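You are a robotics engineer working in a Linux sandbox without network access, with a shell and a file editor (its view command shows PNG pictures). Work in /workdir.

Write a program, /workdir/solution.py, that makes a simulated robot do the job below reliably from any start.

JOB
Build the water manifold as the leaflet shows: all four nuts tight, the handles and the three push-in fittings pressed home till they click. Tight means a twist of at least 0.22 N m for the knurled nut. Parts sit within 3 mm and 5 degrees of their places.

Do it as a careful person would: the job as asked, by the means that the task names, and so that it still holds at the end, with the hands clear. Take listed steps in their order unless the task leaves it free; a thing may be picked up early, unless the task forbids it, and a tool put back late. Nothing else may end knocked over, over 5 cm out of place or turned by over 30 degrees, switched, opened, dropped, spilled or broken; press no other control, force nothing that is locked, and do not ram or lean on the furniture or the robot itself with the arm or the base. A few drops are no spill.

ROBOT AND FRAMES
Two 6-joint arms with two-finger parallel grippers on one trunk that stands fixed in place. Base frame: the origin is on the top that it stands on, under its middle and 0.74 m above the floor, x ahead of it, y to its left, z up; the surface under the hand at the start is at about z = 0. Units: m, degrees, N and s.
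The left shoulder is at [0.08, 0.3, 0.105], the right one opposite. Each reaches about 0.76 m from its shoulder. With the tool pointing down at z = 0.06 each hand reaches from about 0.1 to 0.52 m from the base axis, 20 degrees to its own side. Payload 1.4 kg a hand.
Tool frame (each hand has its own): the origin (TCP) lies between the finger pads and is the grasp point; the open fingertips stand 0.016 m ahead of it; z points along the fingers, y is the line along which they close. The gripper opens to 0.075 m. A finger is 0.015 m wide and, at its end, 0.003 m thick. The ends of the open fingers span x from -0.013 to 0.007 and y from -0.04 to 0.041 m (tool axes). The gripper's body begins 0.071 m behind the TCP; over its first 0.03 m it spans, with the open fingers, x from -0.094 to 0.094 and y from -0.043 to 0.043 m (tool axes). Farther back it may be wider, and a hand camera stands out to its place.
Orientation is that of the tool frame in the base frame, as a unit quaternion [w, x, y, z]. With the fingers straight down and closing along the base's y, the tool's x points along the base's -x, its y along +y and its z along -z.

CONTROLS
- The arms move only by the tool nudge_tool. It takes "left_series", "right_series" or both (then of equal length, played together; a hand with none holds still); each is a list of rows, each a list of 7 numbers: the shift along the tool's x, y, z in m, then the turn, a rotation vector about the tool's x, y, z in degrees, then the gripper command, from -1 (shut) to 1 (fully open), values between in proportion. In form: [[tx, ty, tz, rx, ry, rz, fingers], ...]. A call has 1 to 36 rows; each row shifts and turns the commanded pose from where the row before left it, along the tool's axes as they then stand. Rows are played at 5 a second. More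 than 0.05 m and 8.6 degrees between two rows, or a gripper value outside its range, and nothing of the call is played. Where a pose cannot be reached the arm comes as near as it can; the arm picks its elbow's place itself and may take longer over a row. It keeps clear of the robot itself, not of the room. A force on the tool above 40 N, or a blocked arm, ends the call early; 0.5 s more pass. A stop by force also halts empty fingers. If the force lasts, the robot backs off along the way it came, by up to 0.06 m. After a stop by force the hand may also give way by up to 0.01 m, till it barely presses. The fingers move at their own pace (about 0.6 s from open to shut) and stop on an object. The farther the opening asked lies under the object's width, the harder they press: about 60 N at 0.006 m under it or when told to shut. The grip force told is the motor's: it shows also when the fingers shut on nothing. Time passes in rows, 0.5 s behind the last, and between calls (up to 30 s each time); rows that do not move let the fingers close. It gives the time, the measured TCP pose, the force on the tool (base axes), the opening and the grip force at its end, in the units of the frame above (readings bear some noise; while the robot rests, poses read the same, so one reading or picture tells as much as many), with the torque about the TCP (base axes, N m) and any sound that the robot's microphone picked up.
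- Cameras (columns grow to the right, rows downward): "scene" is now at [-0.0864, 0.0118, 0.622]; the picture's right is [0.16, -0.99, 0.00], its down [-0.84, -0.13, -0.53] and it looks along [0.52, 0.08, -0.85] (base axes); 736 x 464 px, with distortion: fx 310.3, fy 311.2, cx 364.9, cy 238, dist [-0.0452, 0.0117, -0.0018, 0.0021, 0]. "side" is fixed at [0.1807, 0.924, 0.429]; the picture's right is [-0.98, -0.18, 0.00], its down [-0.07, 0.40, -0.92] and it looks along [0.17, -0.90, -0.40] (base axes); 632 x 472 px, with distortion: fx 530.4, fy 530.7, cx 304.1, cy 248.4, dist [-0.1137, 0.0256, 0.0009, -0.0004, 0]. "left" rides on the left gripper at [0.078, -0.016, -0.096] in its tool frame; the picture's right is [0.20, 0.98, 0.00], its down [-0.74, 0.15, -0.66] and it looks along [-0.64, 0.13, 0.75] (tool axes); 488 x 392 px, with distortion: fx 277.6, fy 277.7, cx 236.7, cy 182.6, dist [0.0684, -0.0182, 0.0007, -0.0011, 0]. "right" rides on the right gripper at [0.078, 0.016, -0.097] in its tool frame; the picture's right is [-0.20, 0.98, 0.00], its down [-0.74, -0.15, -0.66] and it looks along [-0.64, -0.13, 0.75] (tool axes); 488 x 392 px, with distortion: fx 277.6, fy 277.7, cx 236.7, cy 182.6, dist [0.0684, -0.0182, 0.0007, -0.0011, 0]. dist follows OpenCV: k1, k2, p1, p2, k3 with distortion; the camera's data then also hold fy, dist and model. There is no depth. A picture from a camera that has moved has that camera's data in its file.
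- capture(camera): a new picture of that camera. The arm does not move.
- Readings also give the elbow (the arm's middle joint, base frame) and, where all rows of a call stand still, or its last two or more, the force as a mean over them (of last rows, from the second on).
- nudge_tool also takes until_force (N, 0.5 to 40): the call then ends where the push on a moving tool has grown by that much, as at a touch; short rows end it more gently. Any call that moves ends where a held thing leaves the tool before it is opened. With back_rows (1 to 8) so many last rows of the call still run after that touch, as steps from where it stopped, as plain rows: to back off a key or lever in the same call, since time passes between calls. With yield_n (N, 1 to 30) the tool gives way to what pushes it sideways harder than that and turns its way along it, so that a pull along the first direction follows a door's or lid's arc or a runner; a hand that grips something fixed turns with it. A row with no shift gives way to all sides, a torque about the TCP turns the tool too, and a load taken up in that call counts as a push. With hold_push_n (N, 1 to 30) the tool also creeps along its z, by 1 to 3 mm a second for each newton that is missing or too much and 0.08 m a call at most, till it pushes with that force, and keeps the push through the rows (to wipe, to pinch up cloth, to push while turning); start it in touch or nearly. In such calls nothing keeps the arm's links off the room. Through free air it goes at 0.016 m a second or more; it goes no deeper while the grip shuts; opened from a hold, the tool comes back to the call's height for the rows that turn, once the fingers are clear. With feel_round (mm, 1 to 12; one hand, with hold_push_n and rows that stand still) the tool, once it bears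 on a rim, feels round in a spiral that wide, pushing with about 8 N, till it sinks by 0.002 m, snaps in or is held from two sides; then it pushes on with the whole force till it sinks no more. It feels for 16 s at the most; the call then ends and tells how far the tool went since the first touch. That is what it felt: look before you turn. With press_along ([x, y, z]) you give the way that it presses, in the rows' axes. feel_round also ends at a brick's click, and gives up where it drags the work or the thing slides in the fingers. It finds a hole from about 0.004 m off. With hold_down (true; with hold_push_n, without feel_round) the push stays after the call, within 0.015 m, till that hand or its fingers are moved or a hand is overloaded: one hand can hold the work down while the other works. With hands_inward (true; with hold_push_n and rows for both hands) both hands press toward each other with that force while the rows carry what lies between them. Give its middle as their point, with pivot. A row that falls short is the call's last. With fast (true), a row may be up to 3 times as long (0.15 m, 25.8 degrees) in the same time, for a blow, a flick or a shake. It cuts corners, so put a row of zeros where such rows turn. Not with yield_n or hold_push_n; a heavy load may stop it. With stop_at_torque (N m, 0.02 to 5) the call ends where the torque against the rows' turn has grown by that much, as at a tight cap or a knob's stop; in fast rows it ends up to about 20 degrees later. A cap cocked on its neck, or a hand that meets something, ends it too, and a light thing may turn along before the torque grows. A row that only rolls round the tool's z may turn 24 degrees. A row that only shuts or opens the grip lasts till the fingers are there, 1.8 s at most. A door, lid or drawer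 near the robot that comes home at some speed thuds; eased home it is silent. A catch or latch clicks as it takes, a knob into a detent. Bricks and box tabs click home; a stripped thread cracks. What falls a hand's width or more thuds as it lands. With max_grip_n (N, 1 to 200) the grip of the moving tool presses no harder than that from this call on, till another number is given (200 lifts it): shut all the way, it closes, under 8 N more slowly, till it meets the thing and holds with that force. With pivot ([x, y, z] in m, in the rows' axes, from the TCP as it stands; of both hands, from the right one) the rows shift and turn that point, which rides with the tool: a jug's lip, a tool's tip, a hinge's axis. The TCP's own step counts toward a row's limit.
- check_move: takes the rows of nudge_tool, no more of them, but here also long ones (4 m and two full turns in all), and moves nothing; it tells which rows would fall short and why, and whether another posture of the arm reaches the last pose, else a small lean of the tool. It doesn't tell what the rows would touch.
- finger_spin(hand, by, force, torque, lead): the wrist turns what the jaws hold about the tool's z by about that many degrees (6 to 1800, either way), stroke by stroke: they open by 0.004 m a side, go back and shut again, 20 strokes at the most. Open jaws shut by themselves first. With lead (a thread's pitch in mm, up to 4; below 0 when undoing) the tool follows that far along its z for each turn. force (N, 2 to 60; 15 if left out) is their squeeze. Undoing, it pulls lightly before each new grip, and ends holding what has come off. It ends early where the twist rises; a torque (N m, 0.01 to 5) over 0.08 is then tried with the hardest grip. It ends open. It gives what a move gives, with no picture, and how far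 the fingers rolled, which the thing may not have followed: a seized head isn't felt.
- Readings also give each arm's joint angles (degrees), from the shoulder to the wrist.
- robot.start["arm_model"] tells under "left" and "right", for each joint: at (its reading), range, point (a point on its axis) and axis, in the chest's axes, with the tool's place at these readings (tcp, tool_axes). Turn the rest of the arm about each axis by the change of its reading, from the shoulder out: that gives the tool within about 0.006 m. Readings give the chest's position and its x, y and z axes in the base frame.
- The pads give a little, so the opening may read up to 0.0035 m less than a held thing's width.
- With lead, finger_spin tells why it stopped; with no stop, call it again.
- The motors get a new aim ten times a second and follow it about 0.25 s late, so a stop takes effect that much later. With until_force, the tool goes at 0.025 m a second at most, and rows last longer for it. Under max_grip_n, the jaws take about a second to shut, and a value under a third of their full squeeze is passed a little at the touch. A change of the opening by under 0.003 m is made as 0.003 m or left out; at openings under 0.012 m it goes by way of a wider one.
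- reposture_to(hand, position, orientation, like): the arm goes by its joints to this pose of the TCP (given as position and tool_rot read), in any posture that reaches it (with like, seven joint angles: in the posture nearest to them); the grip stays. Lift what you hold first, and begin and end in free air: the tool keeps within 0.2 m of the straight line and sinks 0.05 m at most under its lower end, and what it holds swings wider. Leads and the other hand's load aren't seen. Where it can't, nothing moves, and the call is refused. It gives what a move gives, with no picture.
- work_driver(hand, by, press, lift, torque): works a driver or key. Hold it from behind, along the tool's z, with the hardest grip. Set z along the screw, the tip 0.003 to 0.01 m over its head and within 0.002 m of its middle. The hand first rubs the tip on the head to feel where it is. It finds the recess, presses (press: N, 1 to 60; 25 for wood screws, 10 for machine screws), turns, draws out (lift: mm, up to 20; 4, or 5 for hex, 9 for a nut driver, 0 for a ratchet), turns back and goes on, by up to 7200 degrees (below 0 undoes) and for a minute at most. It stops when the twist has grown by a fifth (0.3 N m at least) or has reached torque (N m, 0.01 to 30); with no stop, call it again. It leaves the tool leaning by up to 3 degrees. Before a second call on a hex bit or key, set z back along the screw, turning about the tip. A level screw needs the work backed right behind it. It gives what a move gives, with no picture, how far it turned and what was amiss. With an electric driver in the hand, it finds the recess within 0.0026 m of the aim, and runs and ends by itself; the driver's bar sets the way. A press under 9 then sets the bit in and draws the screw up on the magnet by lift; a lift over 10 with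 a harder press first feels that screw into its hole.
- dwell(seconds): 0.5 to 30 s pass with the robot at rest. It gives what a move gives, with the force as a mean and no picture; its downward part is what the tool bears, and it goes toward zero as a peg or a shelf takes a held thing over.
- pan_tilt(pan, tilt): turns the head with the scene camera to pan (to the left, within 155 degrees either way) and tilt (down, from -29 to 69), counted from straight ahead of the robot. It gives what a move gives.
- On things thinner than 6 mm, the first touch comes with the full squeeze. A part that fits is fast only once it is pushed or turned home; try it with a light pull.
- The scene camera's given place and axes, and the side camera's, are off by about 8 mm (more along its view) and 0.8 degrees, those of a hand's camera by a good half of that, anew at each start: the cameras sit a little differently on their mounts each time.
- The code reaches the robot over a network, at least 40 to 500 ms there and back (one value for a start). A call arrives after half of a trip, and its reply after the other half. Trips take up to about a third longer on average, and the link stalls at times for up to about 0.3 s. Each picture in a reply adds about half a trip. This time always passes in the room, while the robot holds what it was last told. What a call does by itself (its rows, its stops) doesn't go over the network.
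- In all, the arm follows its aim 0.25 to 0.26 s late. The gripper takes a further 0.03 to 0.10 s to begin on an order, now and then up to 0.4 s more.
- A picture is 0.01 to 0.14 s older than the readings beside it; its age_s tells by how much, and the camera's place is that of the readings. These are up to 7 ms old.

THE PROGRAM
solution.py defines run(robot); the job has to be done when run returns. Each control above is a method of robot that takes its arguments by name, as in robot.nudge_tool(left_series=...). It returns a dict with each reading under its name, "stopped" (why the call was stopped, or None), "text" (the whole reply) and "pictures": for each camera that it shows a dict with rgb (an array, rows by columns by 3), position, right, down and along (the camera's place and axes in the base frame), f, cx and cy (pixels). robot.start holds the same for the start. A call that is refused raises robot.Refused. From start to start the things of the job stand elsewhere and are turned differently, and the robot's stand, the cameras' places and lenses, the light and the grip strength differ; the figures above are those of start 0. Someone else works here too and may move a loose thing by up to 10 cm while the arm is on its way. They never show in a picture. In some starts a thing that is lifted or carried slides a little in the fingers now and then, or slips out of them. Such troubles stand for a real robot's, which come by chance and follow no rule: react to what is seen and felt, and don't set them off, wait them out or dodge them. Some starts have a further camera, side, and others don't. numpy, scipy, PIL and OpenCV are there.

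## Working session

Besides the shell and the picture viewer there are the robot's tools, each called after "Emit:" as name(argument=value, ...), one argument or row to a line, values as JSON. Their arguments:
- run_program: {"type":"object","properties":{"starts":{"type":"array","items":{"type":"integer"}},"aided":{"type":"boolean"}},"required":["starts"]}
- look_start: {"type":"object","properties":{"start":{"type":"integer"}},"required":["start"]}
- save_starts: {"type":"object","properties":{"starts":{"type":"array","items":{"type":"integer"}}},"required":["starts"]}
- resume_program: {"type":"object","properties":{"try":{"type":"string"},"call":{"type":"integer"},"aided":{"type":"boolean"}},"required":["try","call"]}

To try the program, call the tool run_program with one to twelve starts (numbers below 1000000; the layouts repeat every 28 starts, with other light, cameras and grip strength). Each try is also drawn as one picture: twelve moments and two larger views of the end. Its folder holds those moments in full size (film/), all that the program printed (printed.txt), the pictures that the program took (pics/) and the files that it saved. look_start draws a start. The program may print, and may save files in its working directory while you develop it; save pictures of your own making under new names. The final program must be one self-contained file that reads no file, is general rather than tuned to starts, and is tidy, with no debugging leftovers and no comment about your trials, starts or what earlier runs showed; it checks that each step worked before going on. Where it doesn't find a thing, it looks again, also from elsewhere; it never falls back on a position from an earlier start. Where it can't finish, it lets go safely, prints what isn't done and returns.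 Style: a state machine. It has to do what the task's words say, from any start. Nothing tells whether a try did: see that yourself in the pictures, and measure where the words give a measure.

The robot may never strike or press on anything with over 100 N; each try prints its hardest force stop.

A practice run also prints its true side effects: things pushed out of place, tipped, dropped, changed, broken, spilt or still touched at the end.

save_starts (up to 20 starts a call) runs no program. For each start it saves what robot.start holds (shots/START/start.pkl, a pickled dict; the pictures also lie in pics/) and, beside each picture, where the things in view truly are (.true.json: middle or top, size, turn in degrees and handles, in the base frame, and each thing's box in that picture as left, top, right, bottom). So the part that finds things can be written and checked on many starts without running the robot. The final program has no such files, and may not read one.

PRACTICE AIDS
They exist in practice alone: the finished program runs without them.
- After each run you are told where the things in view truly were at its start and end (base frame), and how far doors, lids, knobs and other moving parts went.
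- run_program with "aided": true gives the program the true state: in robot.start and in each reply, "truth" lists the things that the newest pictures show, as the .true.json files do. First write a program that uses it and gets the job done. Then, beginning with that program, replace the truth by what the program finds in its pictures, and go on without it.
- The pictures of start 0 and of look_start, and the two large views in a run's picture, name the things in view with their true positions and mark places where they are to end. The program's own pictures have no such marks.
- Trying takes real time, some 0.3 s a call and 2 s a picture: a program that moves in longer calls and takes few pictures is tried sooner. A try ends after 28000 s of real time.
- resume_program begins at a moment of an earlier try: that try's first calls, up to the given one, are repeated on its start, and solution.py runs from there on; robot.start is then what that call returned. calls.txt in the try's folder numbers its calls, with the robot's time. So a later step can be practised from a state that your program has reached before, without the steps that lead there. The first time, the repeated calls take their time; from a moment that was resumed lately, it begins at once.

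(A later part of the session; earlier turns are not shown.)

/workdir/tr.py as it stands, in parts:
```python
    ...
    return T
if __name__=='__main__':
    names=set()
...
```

```bash
cd /workdir; ls runs/004_start0 runs/004_start0/pics | head -40; head -c 4500 runs/004_start0/printed.txt; python3 -c "
import pickle
L=pickle.load(open('runs/004_start0/log.pkl','rb'))
for i in (2,4,9): print([l for l in L[i][2]['text'].split('\n') if not l.startswith(('left_','right_','chest'))], list(L[i][2])[-6:])
"; head -5 runs/004_start0/calls.txt | cut -c1-300
```

```text
runs/004_start0:
calls.txt
film
film.png
log.pkl
pics
printed.txt
solution.py

runs/004_start0/pics:
000_left.json
000_left.png
000_right.json
000_right.png
000_scene.json
000_scene.png
000_side.json
000_side.png
009_scene.json
009_scene.png
013_right.json
013_right.png
015_right.json
015_right.png
017_right.json
017_right.png
019_right.json
019_right.png
022_right.json
022_right.png
024_right.json
024_right.png
026_right.json
026_right.png
028_right.json
028_right.png
031_right.json
031_right.png
033_right.json
033_right.png
['Refused', 'start']
1 l t 0.8 cmd [398.1 296.7 112.2] err [ 0.  -0.1  0. ] [0. 0. 0.] F [0.1, -0.3, -0.3] [-0.01, -0.02, 0.0] o 0.075 q [0.4, 25.6, 0.0, 76.2, 79.1, 89.7, 0.5] None
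t: 0.8
left_position: [0.3981, 0.2966, 0.1122]
left_tool_rot: [-0.008, -0.001, 1.0, -0.003]
left_ft_force: [0.1, -0.3, -0.3]
left_mean force: [0.0, -0.04, 0.09]
left_torque: [-0.01, -0.02, 0.0]
left_opening: 0.075
left_grip_force: 0.0
left_joint angles: [0.4, 25.6, 0.0, 76.2, 79.1, 89.7, 0.5]
left_elbow: [0.1942, 0.2989, 0.343]
right_position: [0.3987, -0.2963, 0.1193]
right_tool_rot: [-0.015, 0.0, 1.0, 0.003]
right_ft_force: [-0.5, 1.3, -0.2]
right_mean force: [0.41, -0.06, -0.01]
right_torque: [-0.02, 0.02, 0.0]
right_opening: 0.075
right_grip_force: 0.1
right_joint angles: [0.4, 26.6, 0.0, 73.3, 81.8, 89.6, 0.4]
right_elbow: [0.1981, -0.2991, 0.341]
left joints allow a turn about the tool's z of: [120.0, -120.0]
chest position: [-0.0001, 0.0001, 0.1047]
chest axes: [[1.0, 0.0, 0.0], [0.0, 1.0, 0.0], [0.0, 0.0, 1.0]]
head pan, tilt: [9.1, 58.0] ['stopped', 'text', 't', 'left_position', 'left_tool_rot', 'left_ft_force', 'left_mean force', 'left_torque', 'left_opening', 'left_grip_force', 'left_joint angles', 'left_elbow', 'right_position', 'right_tool_rot', 'right_ft_force', 'right_mean force', 'right_torque', 'right_opening', 'right_grip_force', 'right_joint angles', 'right_elbow', "left joints allow a turn about the tool's z of", 'chest position', 'chest axes', 'head pan, tilt', 'truth', 'pictures'] []
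2 l t 1.5 cmd [398.1 296.7 112.2] err [ 0.  -0.1  0. ] [0. 0. 0.] F [0.0, 0.0, 0.3] [0.0, -0.02, 0.02] o 0.075 q [0.4, 25.6, 0.0, 76.2, 79.1, 89.7, 0.5] None
3 l t 2.7 cmd [300. 300. 220.] err [ 45.1  -3.1 -50.4] [-0.3  0.3  0. ] F [4.9, 0.2, 1.6] [-0.01, 0.01, -0.02] o 0.075 q [0.4, 13.8, 0.0, 78.9, 87.6, 89.7, 0.4] None
4 r t 3.8 cmd [ 300. -300.  220.] err [ 51.1   2.7 -54.3] [ 0.3  0.7 -0.1] F [9.8, 0.0, 5.2] [0.06, -0.08, 0.01] o 0.075 q [0.3, 15.4, 0.0, 77.9, 87.5, 89.7, 0.4] None
5 l t 6.8 cmd [ 60. 550. 220.] err [ 43.9   0.6 -47.7] [ 0.3  0.3 -0.4] F [-0.6, -4.0, -2.2] [0.07, 0.01, -0.04] o 0.075 q [-81.3, 6.3, 0.0, 87.1, 86.4, 90.3, 8.3] None
6 r t 9.8 cmd [  60. -550.  220.] err [ 49.7   3.7 -50.8] [-0.   0.6  0.4] F [0.9, 0.0, 1.4] [0.03, 0.06, 0.03] o 0.075 q [-79.9, 5.7, 0.0, 88.5, 85.9, 90.6, 9.7] None
t: 10.9
left_position: [0.104, 0.5511, 0.1721]
left_tool_rot: [0.0, -0.706, 0.708, 0.002]
left_ft_force: [1.1, -2.2, -1.6]
left_torque: [0.02, 0.01, -0.02]
left_opening: 0.075
left_grip_force: 0.2
left_joint angles: [-81.3, 6.5, 0.0, 87.0, 86.4, 90.3, 8.4]
left_elbow: [0.0681, 0.349, 0.3671]
right_position: [0.1091, -0.5464, 0.1692]
right_tool_rot: [-0.005, 0.707, 0.707, -0.004]
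right_ft_force: [0.2, 2.6, -1.3]
right_torque: [0.0, 0.04, 0.03]
right_opening: 0.075
right_grip_force: 0.1
right_joint angles: [-80.0, 5.8, 0.0, 88.5, 86.0, 90.7, 9.9]
right_elbow: [0.0678, -0.3458, 0.368]
chest position: [-0.0001, 0.0001, 0.1047]
chest axes: [[1.0, 0.0, 0.0], [0.0, 1.0, 0.0], [0.0, 0.0, 1.0]]
head pan, tilt: [0.0, 58.0] []
taken ['stopped', 'text', 'taken', 'truth', 'pictures']
['valve cartridge', 'packing ring', 'valve cartridge', 'packing ring', 'valve cartridge', 'packing ring', 'valve cartridge', 'packing ring', 'knurled nut', 'valve handle', 'knurled nut', 'valve handle', 'knurled nut', 'valve handle', 'knurled nut', 'valve handle']
9 r t 13.9 cmd [ 300. -300.  220.] err [ 50.3   2.1 -52.9] [ 0.2  0.5 -0.3] F [1.9, -0.5, 0.6] [-0.07, 0.03, -0.06] o 0.075 q [0.2, 15.0, 0.0, 78.1, 87.4, 89.8, 0.5] None
10 r t 16.2 cmd [ 500. -240.  170.] err [ 46.4   0.7 -55.4] [ 0.7 -0.5 -0. ] F [7.9, 1.5, 1.2] [-0.01, -0.26, -0.01] o 0.075 q [6.9, 56.2, 0.0, 22.8, 85.6, 91.2, 6.8] None
12 r t 17.0 cmd [ 530. -240.  260.] err [  15.7    0.7 -140.7] [0.6 9.  0. ] F [6.2, 0.4, 0.9] [0.04, -0.13, -0.04] o 0.075 q [7.0, 55.6, 0.0, 22.8, 85.7, 91.3, 6.9] None
14 r t 18.7 cmd [ 500. -130.  170.] err [  -4.7   -2.1 -119.4] [ 0.5  9.  -0.2] F [1.0, 0.7, 3.4] [0.03, -0.21, -0.06] o 0.075 q [19.8, 54.0, 0.0, 42.0, 78.3, 91.6, 19.9] None
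16 r t 19.9 cmd [ 530. -130.  260.] err [  -3.5    5.3 -179.6] [ 1.6 12.1  0. ] F [-7.0, -2.4, -2.6] [0.17, -0.42, 0.04] o 0.075 q [19.8, 61.5, 0.0, 20.5, 85.4, 92.8, 19.8] None
18 r t 21.3 cmd [500. -20. 170.] err [ -10.1  -24.8 -144.4] [ 2.   8.3 -0.2] F [-8.5, -3.9, 2.2] [0.03, -0.95, -0.19] o 0.075 q [28.8, 68.9, 0.0, 18.9, 85.3, 91.6, 29.2] None
20 r t 22.4 cmd [530. -20. 260.] err [ -39.9  -22.7 -233.1] [ 2.  17.8  ['t: 2.7', 'left hand out of reach, approached as far as the arm can: row 3 (row 3: joint 4 at its end (1 is at the shoulder); short by 0.007 m and 0.0 degrees)', "left joints allow a turn about the tool's z of: [120.0, -120.0]", 'head pan, tilt: [9.1, 58.0]'] ['right_elbow', "left joints allow a turn about the tool's z of", 'chest position', 'chest axes', 'head pan, tilt', 'truth']
['t: 6.8', "left joints allow a turn about the tool's z of: [130.0, -110.0]", 'head pan, tilt: [9.1, 58.0]'] ['right_elbow', "left joints allow a turn about the tool's z of", 'chest position', 'chest axes', 'head pan, tilt', 'truth']
['t: 16.2', 'right hand out of reach, approached as far as the arm can: row 8 (row 8: joint 4 at its end (1 is at the shoulder); short by 0.009 m and 0.0 degrees)', "right joints allow a turn about the tool's z of: [110.0, -130.0]", 'head pan, tilt: [0.0, 58.0]'] ['right hand out of reach, approached as far as the arm can', "right joints allow a turn about the tool's z of", 'chest position', 'chest axes', 'head pan, tilt', 'truth']
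1 0.8 s nudge_tool
2 1.5 s nudge_tool
3 2.7 s nudge_tool
4 3.8 s nudge_tool
5 6.8 s nudge_tool
```

```bash
cd /workdir; cat > kin.py <<'E'
import numpy as np
from scipy.spatial.transform import Rotation as Rot
def Rq(q): return Rot.from_quat([q[1],q[2],q[3],q[0]]).as_matrix()
def rx(a): c,s=np.cos(np.radians(a)),np.sin(np.radians(a)); return np.array([[1,0,0],[0,c,-s],[0,s,c]])
def ry(a): c,s=np.cos(np.radians(a)),np.sin(np.radians(a)); return np.array([[c,0,s],[0,1,0],[-s,0,c]])
def rz(a): c,s=np.cos(np.radians(a)),np.sin(np.radians(a)); return np.array([[c,-s,0],[s,c,0],[0,0,1]])
def down(yaw=0,pitch=0,roll=0): return rz(yaw)@ry(180-pitch)@rz(roll)
SG={'left':-1,'right':1}
L1,L2,A2,L3,L4,OFF=.264,.2522,13.76,.074,.1663,.044
def fk(h,q,frames=False):
    s=SG[h]; R=rz(s*q[0]); p=np.array([.06,-.3*s,.105]); F=[(p,s*R[:,2])]
    p=p+R@[.02,0,0]; F.append((p,R[:,1]))
    R=R@ry(q[1]); p=p+R@[0,0,L1]; F.append((p,R[:,1]))
    R=R@ry(q[2]); p=p+R@ry(-A2)@[0,0,L2]; F.append((p,R[:,1]))
    R=R@ry(q[3]); p=p+R@[0,0,L3]; F.append((p,s*R[:,0]))
    R=R@rx(s*(q[4]-90)); F.append((p,s*R[:,2])); R=R@rz(s*q[5]); p=p+R@[OFF,0,L4]
    return (p,R,F) if frames else (p,R)
LO=np.array([-148,-88,2,-88,2,-118.]);HI=np.array([173,118,175,88,178,118.])
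def ik(h,p,R):
    s=SG[h]; w=p-R@[OFF,0,L4]-[.06,-.3*s,.105]
    az=np.degrees(np.arctan2(w[1],w[0])); M=rz(-az)@R
    pit=np.degrees(np.arctan2(M[0,2],M[2,2]))%360
    N=ry(-pit)@M; q5=np.degrees(np.arctan2(-N[1,2],N[2,2])); N=rx(-q5)@N; q6=np.degrees(np.arctan2(N[1,0],N[0,0]))
    r=np.hypot(w[0],w[1])-.02-L3*np.sin(np.radians(pit)); z=w[2]-L3*np.cos(np.radians(pit))
    c=(r*r+z*z-L1*L1-L2*L2)/(2*L1*L2)
    if abs(c)>1: return None
    e=np.arccos(c); q2=np.degrees(np.arctan2(r,z)-np.arctan2(L2*np.sin(e),L1+L2*np.cos(e))); q3=np.degrees(e)+A2
    return np.array([s*az,q2,q3,pit-q2-q3,90+s*q5,s*q6])
def ok(q,m=1): return q is not None and (q>LO+m).all() and (q<HI-m).all()
def Q(o,h): return np.delete(o[h+'_joint angles'],2)
E
python3 -c "
from kin import *
import pickle
L=pickle.load(open('runs/004_start0/log.pkl','rb'))
for l in L[::6]:
  o=l[2]
  if 't' not in o: continue
  for h in SG:
    p,R=fk(h,Q(o,h)); print(h,((p-o[h+'_position'])*1e3).round(1),np.degrees(Rot.from_matrix(R.T@Rq(o[h+'_tool_rot'])).as_rotvec()).round(1),(ik(h,p,R)-Q(o,h)).round(2))
print('max z by r')
rs=np.arange(.1,.68,.04); print(' '*9,(rs*1e3).round().astype(int))
for pit,roll in ((0,0),(0,45),(0,90),(0,115),(5,0),(10,0),(15,0),(20,0),(30,0),(40,0),(10,90),(20,90),(40,90)):
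  print('%3d %3d  '%(pit,roll),np.array([int(1e3*max([z for z in np.arange(0,.5,.002) if ok(ik('right',np.array([.06+r,-.3,z]),down(0,pit,roll)))],default=0)) for r in rs]))
"
```

```text
left [ 0.2 -0.2 -0.1] [ 0.1  0.  -0. ] [-0.  0.  0.  0.  0. -0.]
right [ 0.   0.1 -0.1] [ 0.  0. -0.] [ 0. -0.  0.  0.  0.  0.]
left [ 0.1  0.1 -0.3] [ 0.1 -0.  -0.1] [ 0. -0.  0.  0.  0.  0.]
right [-0.1  0.3 -0.2] [-0.  -0.1  0.1] [ 0.  0. -0.  0.  0.  0.]
max z by r
          [100 140 180 220 260 300 340 380 420 460 500 540 580 620 660]
  0   0   [144 162 172 174 172 164 148 124  88  28   0   0   0   0   0]
  0  45   [138 158 170 174 174 166 154 132 100  50   0   0   0   0   0]
  0  90   [122 146 162 172 174 172 164 148 124  90  32   0   0   0   0]
  0 115   [106 134 154 168 174 174 168 156 138 108  64   0   0   0   0]
  5   0   [154 174 186 192 192 186 174 152 122  74   0   0   0   0   0]
 10   0   [164 188 202 210 214 210 198 182 154 114  46   0   0   0   0]
 15   0   [174 202 220 230 234 232 224 208 186 150  94   0   0   0   0]
 20   0   [188 218 238 250 256 256 248 236 214 182 134  56   0   0   0]
 30   0   [218 254 278 292 300 302 298 288 270 244 202 148  68   0   0]
 40   0   [258 296 322 338 348 350 348 338 322 298 262 218 162  84   0]
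 10  90   [138 172 194 210 218 220 216 206 190 162 124  56   0   0   0]
 20  90   [148 200 232 252 264 270 270 262 250 228 196 148  68   0   0]
 40  90   [ 68 238 316 348 366 374 378 374 364 346 318 282 236 178  90]
```

```bash
cd /workdir; cat > x0.py <<'E'
import time, pickle
class X:
    def __init__(s,robot):
        s.r=robot; s.last=robot.start; s.log=[]; s.quiet=False
        s.cmd={h:s.meas(h) for h in('left','right')}; s.g={'left':1,'right':1}
    def meas(s,h): return np.array(s.last[h+'_position']),Rq(s.last[h+'_tool_rot'])
    def call(s,n,**k):
        o=getattr(s.r,n)(**k)
        if 'left_position' in o: s.last=o
        s.log.append((n,k,dict(o),dict(s.cmd)))
        return o
    def go(s,h,p,R=None,g=None,step=.03,hold=0,joint=False,**k):
        p0,R0=s.cmd[h]; p=np.array(p,float); R=R0 if R is None else R
        if g is not None: s.g[h]=g
        q0,q1=ik(h,p0,R0),ik(h,p,R)
        if not ok(q1): print('UNREACH',p,q1); return
        rv=Rot.from_matrix(R0.T@R).as_rotvec()
        n=int(max(1,np.ceil(np.linalg.norm(p-p0)/step),np.ceil(np.degrees(np.linalg.norm(rv))/7)))
        if joint: n=int(max(n,np.abs(q1-q0).max()/5))
        P=[fk(h,q0+(q1-q0)*(i+1)/n) if joint else (p0+(p-p0)*(i+1)/n,R0@Rot.from_rotvec(rv*(i+1)/n).as_matrix()) for i in range(n)]
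        rows=[]
        for pn,Rn in P:
            rows.append([*map(float,R0.T@(pn-p0)),*map(float,np.degrees(Rot.from_matrix(R0.T@Rn).as_rotvec())),s.g[h]]); p0,R0=pn,Rn
        rows+=[[0,0,0,0,0,0,s.g[h]]]*hold
        s.cmd[h]=(p,R)
        for i in range(0,len(rows),36): o=s.call('nudge_tool',**{h+'_series':rows[i:i+36]},**k)
        s.show(h,o)
        if o['stopped'] and 'measured one' in o['stopped']: s.cmd[h]=s.meas(h)
        return o
    def show(s,h,o):
        pm,Rm=s.meas(h); p,R=s.cmd[h]
        ex=[l for l in o['text'].split('\n') if not l.startswith(('left_','right_','chest','t:','head pan')) and 'joints allow' not in l]
        if s.quiet and not ex: return
        print(len(s.log),h[0],o['t'],(p*1e3).round(1),'err',((pm-p)*1e3).round(1),'dq',(Q(o,h)-ik(h,p,R)).round(1),'F',o[h+'_ft_force'],o[h+'_torque'][2],'o',o[h+'_opening'],*ex)
    def cap(s,c): return s.call('capture',camera=c)
    def save(s): pickle.dump(s.log,open('log.pkl','wb'))
E
cat kin.py x0.py > solution.py; cat >> solution.py <<'E'
def run(robot):
    x=X(robot)
    try:
        x.go('left',[.06,.55,.2],down(90,15),joint=True)
        x.go('right',[.06,-.55,.2],down(-90,15),joint=True)
        x.call('pan_tilt',pan=0,tilt=58); x.cap('scene')
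        x.go('right',[.3,-.3,.22],down(0,20),joint=True)
        for y in (-.24,-.13,-.02):
            x.go('right',[.44,y,.27],down(0,45),joint=True); x.cap('right')
            x.go('right',[.48,y,.17],down(0,35),joint=True); x.cap('right')
        for p,yaw,pit in (([.33,-.12,.2],0,15),([.29,-.12,.13],0,0),([.28,-.16,.095],0,0),([.37,-.16,.095],0,0),([.37,-.23,.095],0,0),([.44,-.17,.14],0,10),([.38,-.336,.13],0,0),([.38,-.336,.05],0,0),([.38,-.336,.10],0,0),([.30,-.332,.10],0,0),([.30,-.332,.04],0,0),([.30,-.332,.13],0,0)):
            x.go('right',p,down(yaw,pit),joint=True); x.cap('right')
        for p,yaw,pit in (([.3,.3,.2],0,15),([.245,.184,.1],0,0),([.245,.184,.03],0,0),([.245,.184,.1],0,0),([.228,.364,.1],0,0),([.228,.364,.04],0,0),([.228,.364,.13],0,0),([.53,.15,.15],0,25)):
            x.go('left',p,down(yaw,pit),joint=True); x.cap('left')
    finally: x.save()
E
cat > mont.py <<'E'
import sys,cv2,numpy as np,glob,os
def mont(ims,cols,out='v/a.jpg',sc=1,labels=None):
    o=[]
    for i,im in enumerate(ims):
        im=cv2.resize(im,None,fx=sc,fy=sc,interpolation=cv2.INTER_CUBIC if sc>1 else cv2.INTER_AREA)
        if labels: cv2.putText(im,str(labels[i]),(3,14),0,.5,(0,255,255),1)
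        o.append(im)
    H=max(i.shape[0] for i in o);W=max(i.shape[1] for i in o)
    o=[np.pad(i,((0,H-i.shape[0]),(0,W-i.shape[1]),(0,0))) for i in o]
    while len(o)%cols: o.append(o[0]*0)
    cv2.imwrite(out,np.vstack([np.hstack(o[i:i+cols]) for i in range(0,len(o),cols)]),[1,93])
if __name__=='__main__':
    fs=sys.argv[3:]
    mont([cv2.imread(f) for f in fs],int(sys.argv[1]),sc=float(sys.argv[2]),labels=[os.path.basename(f)[:-4] for f in fs])
E
```

```text
(no output)
```

Emit:
run_program(
  starts=[0],
  aided=true,
)

```text
start 0: the program ran to its end; ended at 57 s after 57 calls; force stops 0; side effects: none; picture: runs/005_start0/film.png
truly, at the start (base frame, m): valve cartridge middle [0.395, 0.151, 0.033], turned -92.0 degrees; packing ring middle [0.162, 0.099, 0.005], turned -66.0 degrees; valve cartridge middle [0.379, -0.336, 0.033], turned -101.0 degrees; packing ring middle [0.245, 0.184, 0.005], turned -79.0 degrees; valve cartridge middle [0.507, 0.199, 0.033], turned -63.0 degrees; packing ring middle [0.261, 0.136, 0.005], turned -74.0 degrees; valve cartridge middle [0.341, -0.452, 0.033], turned -93.0 degrees; packing ring middle [0.442, 0.185, 0.005], turned -74.0 degrees; knurled nut middle [0.38, 0.284, 0.014], turned -103.0 degrees; valve handle middle [0.228, 0.364, 0.011], turned -86.0 degrees; knurled nut middle [0.301, -0.332, 0.014], turned -79.0 degrees; valve handle middle [0.224, 0.448, 0.011], turned -126.0 degrees; knurled nut middle [0.443, 0.369, 0.014], turned -94.0 degrees; valve handle middle [0.45, -0.328, 0.011], turned -100.0 degrees; knurled nut middle [0.189, -0.351, 0.014], turned -54.0 degrees; valve handle middle [0.482, -0.41, 0.011], turned -77.0 degrees
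truly, at the end (base frame, m): valve cartridge middle [0.395, 0.151, 0.033], turned -92.0 degrees; packing ring middle [0.162, 0.099, 0.005], turned -66.0 degrees; valve cartridge middle [0.379, -0.336, 0.033], turned -101.0 degrees; packing ring middle [0.245, 0.184, 0.005], turned -79.0 degrees; valve cartridge middle [0.507, 0.199, 0.033], turned -63.0 degrees; packing ring middle [0.261, 0.136, 0.005], turned -74.0 degrees; valve cartridge middle [0.341, -0.452, 0.033], turned -93.0 degrees; packing ring middle [0.442, 0.185, 0.005], turned -74.0 degrees; knurled nut middle [0.38, 0.284, 0.014], turned -103.0 degrees; valve handle middle [0.228, 0.364, 0.011], turned -86.0 degrees; knurled nut middle [0.301, -0.332, 0.014], turned -79.0 degrees; valve handle middle [0.224, 0.448, 0.011], turned -126.0 degrees; knurled nut middle [0.443, 0.369, 0.014], turned -94.0 degrees; valve handle middle [0.45, -0.328, 0.011], turned -100.0 degrees; knurled nut middle [0.189, -0.351, 0.014], turned -54.0 degrees; valve handle middle [0.482, -0.41, 0.011], turned -77.0 degrees
 -0. ] F [-4.4, -5.9, -7.4] 0.15 o 0.075
16 r 23.6 [480. -20. 170.] err [0.8 0.7 1.5] dq [ 0.1  0.2 -0.7  0.3  0.1  0.1] F [-9.0, -8.5, -7.8] -0.08 o 0.075
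18 r 25.6 [ 330. -120.  200.] err [ 2.6  0.8 -2. ] dq [ 0.2  0.7 -0.3 -0.2  0.4 -0.2] F [-2.0, -2.0, -4.2] 0.04 o 0.075
20 r 26.9 [ 290. -120.  130.] err [0.8 1.2 0. ] dq [ 0.3 -0.1 -0.  -0.3  0.5  0.3] F [4.6, 2.6, 4.4] 0.09 o 0.075
22 r 27.9 [ 280. -160.   95.] err [ 0.6  1.6 -1.9] dq [ 0.4  0.5  0.1 -0.2  0.2  0.4] F [1.9, 1.9, 2.0] -0.03 o 0.075
24 r 29.4 [ 370. -160.   95.] err [0.3 1.6 0.3] dq [ 0.3 -0.2  0.2 -0.3  0.3  0.4] F [-7.2, -2.2, -2.9] -0.03 o 0.075
26 r 30.6 [ 370. -230.   95.] err [ 5.   6.4 -1.7] dq [ 0.2  0.4 -0.3 -1.2 -1.4  0.4] F [2.1, 1.4, 0.8] -0.07 o 0.075
28 r 32.2 [ 440. -170.  140.] err [-0.2  0.4  1.6] dq [-0.1  0.1 -0.6  0.5 -0.5 -0.3] F [-12.5, -4.8, -6.5] 0.11 o 0.075
30 r 34.0 [ 380. -336.  130.] err [ 0.8 -0.9 -0.5] dq [ 0.   0.3 -0.2  0.   0.4  0.1] F [6.5, -1.0, 1.8] -0.08 o 0.075
32 r 35.3 [ 380. -336.   50.] err [ 1.  -0.8  5. ] dq [ 0.  -0.4 -0.7  0.6  0.4  0.1] F [0.5, 0.5, 2.0] -0.01 o 0.075
34 r 36.3 [ 380. -336.  100.] err [-0.6 -1.4 -1.6] dq [-0.1  0.2  0.2 -0.   0.4  0. ] F [-1.9, 1.0, -4.0] -0.01 o 0.075
36 r 37.7 [ 300. -332.  100.] err [-1.8 -0.2  1.2] dq [ 0.2 -0.2  0.   0.5  0.5  0.2] F [5.7, 0.5, 2.4] 0.01 o 0.075
38 r 39.0 [ 300. -332.   40.] err [ 0.7 -0.5  3.4] dq [ 0.2 -0.4 -0.3  0.5  0.5  0.2] F [0.8, -0.2, 1.6] 0.0 o 0.075
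40 r 40.4 [ 300. -332.  130.] err [-0.4 -1.1 -1.1] dq [ 0.   0.1  0.2 -0.1  0.5  0.1] F [0.0, 0.9, -1.1] -0.02 o 0.075
42 l 44.6 [300. 300. 200.] err [ 0.3  0.4 -0.8] dq [-0.1  0.   0.1 -0.1 -0.1  0.1] F [2.2, 2.4, 1.3] -0.02 o 0.075
44 l 46.5 [245. 184. 100.] err [-0.6  1.1  2.2] dq [-0.2 -0.3 -0.2  0.4  0.  -0.4] F [2.4, 1.0, 2.0] -0.08 o 0.075
46 l 47.7 [245. 184.  30.] err [-0.4  0.1  2.9] dq [ 0.  -0.6 -0.2  0.5 -0.1 -0.1] F [1.1, -1.0, 2.3] 0.02 o 0.075
48 l 48.9 [245. 184. 100.] err [ 0.7  0.9 -3.4] dq [-0.3  0.4  0.5 -0.5 -0.1 -0.3] F [-1.2, -0.3, -1.7] 0.05 o 0.075
50 l 51.2 [228. 364. 100.] err [ 2.4  1.6 -0.5] dq [ 0.3  0.2 -0.2 -0.5  0.8  0.4] F [2.3, 0.0, 1.3] 0.04 o 0.075
52 l 52.4 [228. 364.  40.] err [-0.1  1.8  1.5] dq [ 0.2 -0.4 -0.1  0.2  0.8  0.3] F [-1.4, 0.0, 2.9] 0.02 o 0.075
54 l 53.8 [228. 364. 130.] err [-1.   0.7 -2.8] dq [ 0.4 -0.   0.7 -0.6  0.8  0.4] F [-0.1, 0.0, -2.2] 0.02 o 0.075
56 l 57.2 [530. 150. 150.] err [-0.7  1.   1. ] dq [-0.1 -0.5  0.6 -0.2 -0.2  0. ] F [-11.9, 4.4, -7.6] -0.08 o 0.075
```

```bash
cd /workdir; D=runs/005_start0/pics; F=($(ls $D/*.png | grep -v /000)); python3 mont.py 3 1.3 ${F[@]:1:6}; cp v/a.jpg v/b.jpg;  python3 mont.py 3 1.3 ${F[@]:7:6}
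```

```text
(no output)
```

View /workdir/v/b.jpg

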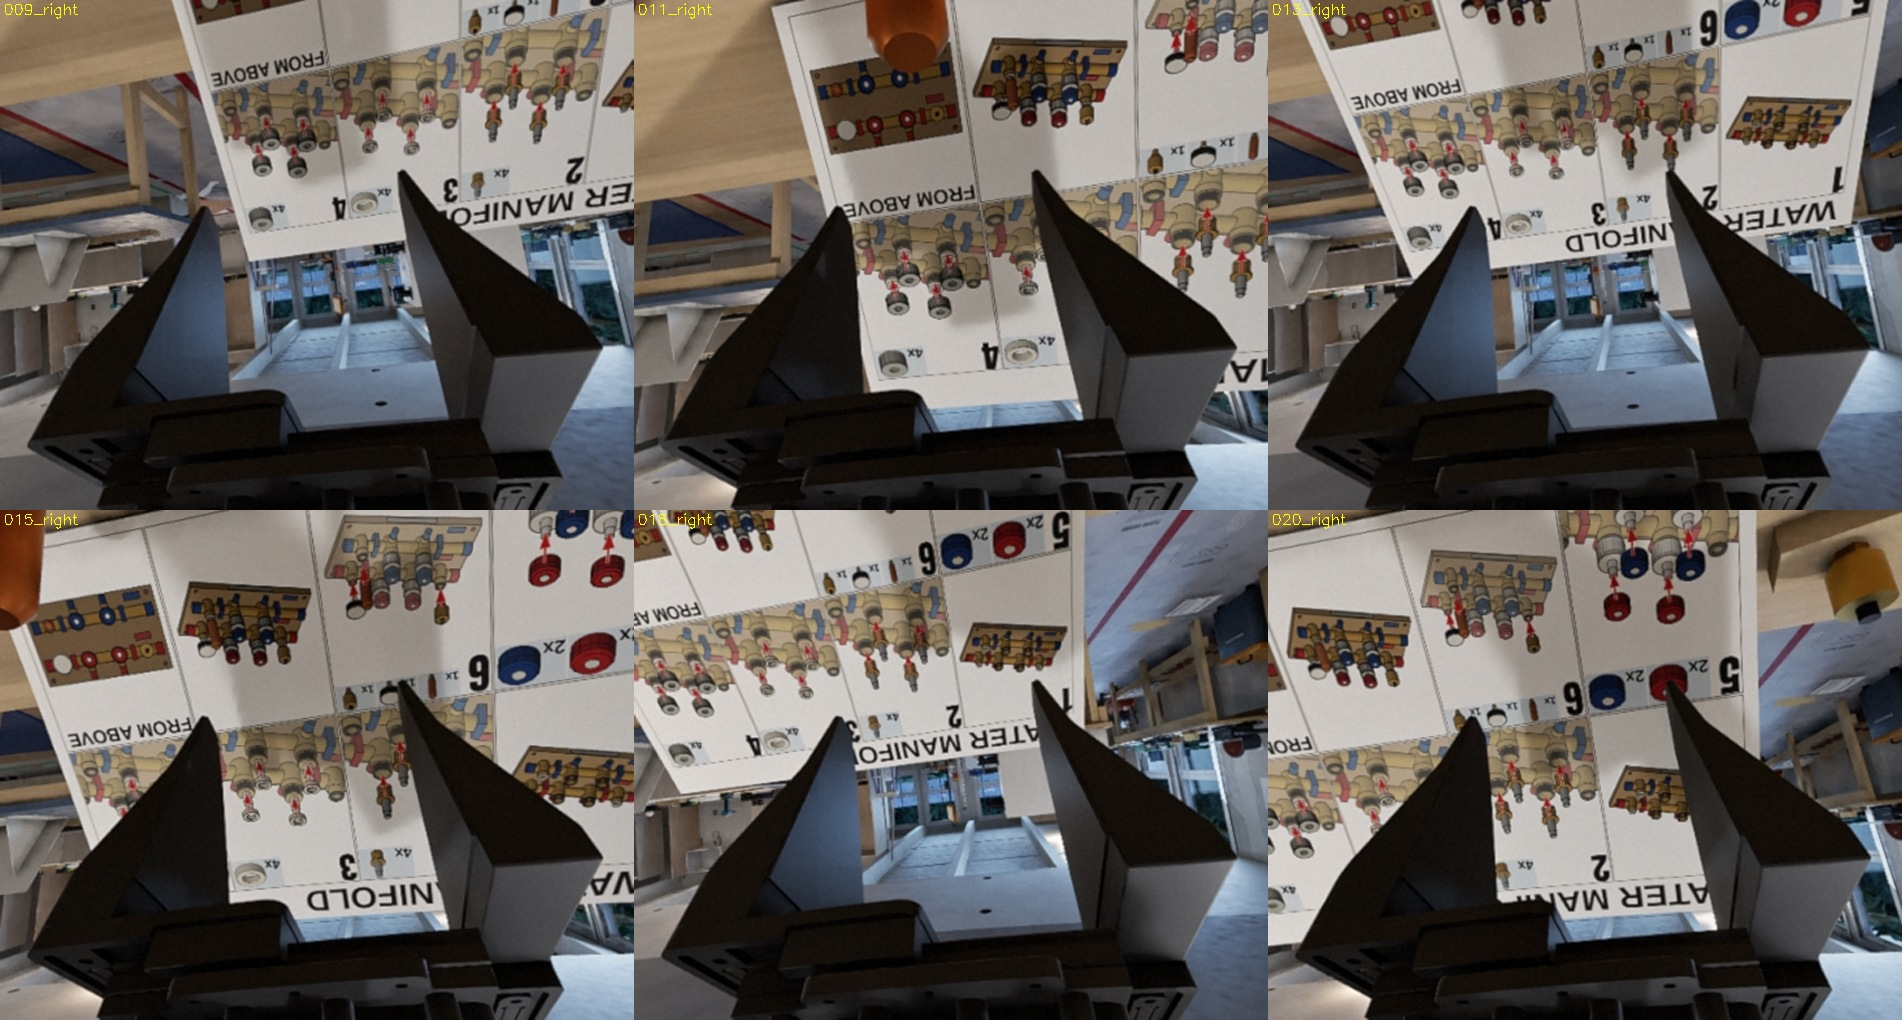

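View /workdir/v/a.jpg

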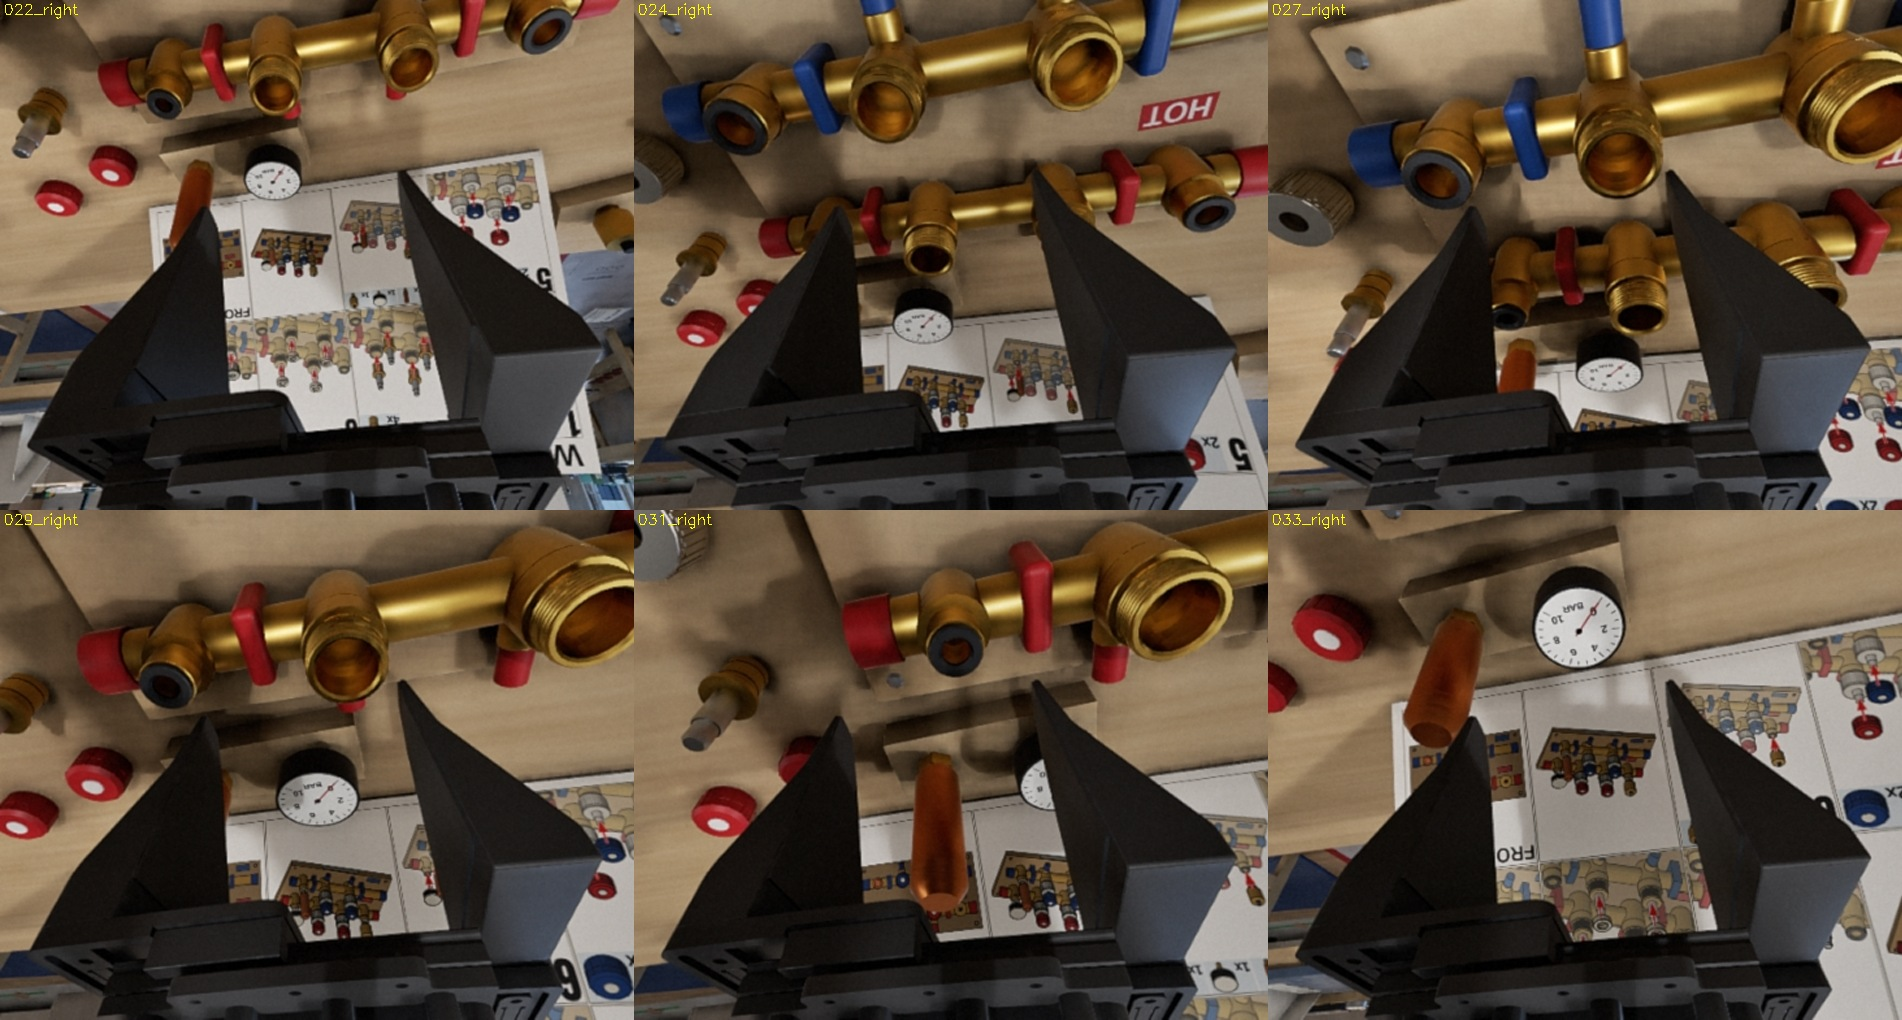

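```bash
cd /workdir
D=runs/005_start0/pics; F=($(ls $D/*.png | grep -v /000)); python3 - ${F[14]} ${F[15]} ${F[17]} ${F[21]} ${F[24]} ${F[26]} <<'E'
import sys,cv2
from mont import mont
fs=sys.argv[1:]
ims=[cv2.imread(f)[0:260,110:390] for f in fs]
mont(ims,3,sc=2.2,labels=[f[-13:] for f in fs])
D='runs/005_start0/pics/'
a=cv2.imread(D+'020_right.png')[::-1,::-1][230:392,100:400]
b=cv2.imread(D+'011_right.png')[::-1,::-1][95:257,0:300]
mont([a,b],2,sc=3.2,out='v/b.jpg')
E
```

```text
(no output)
```

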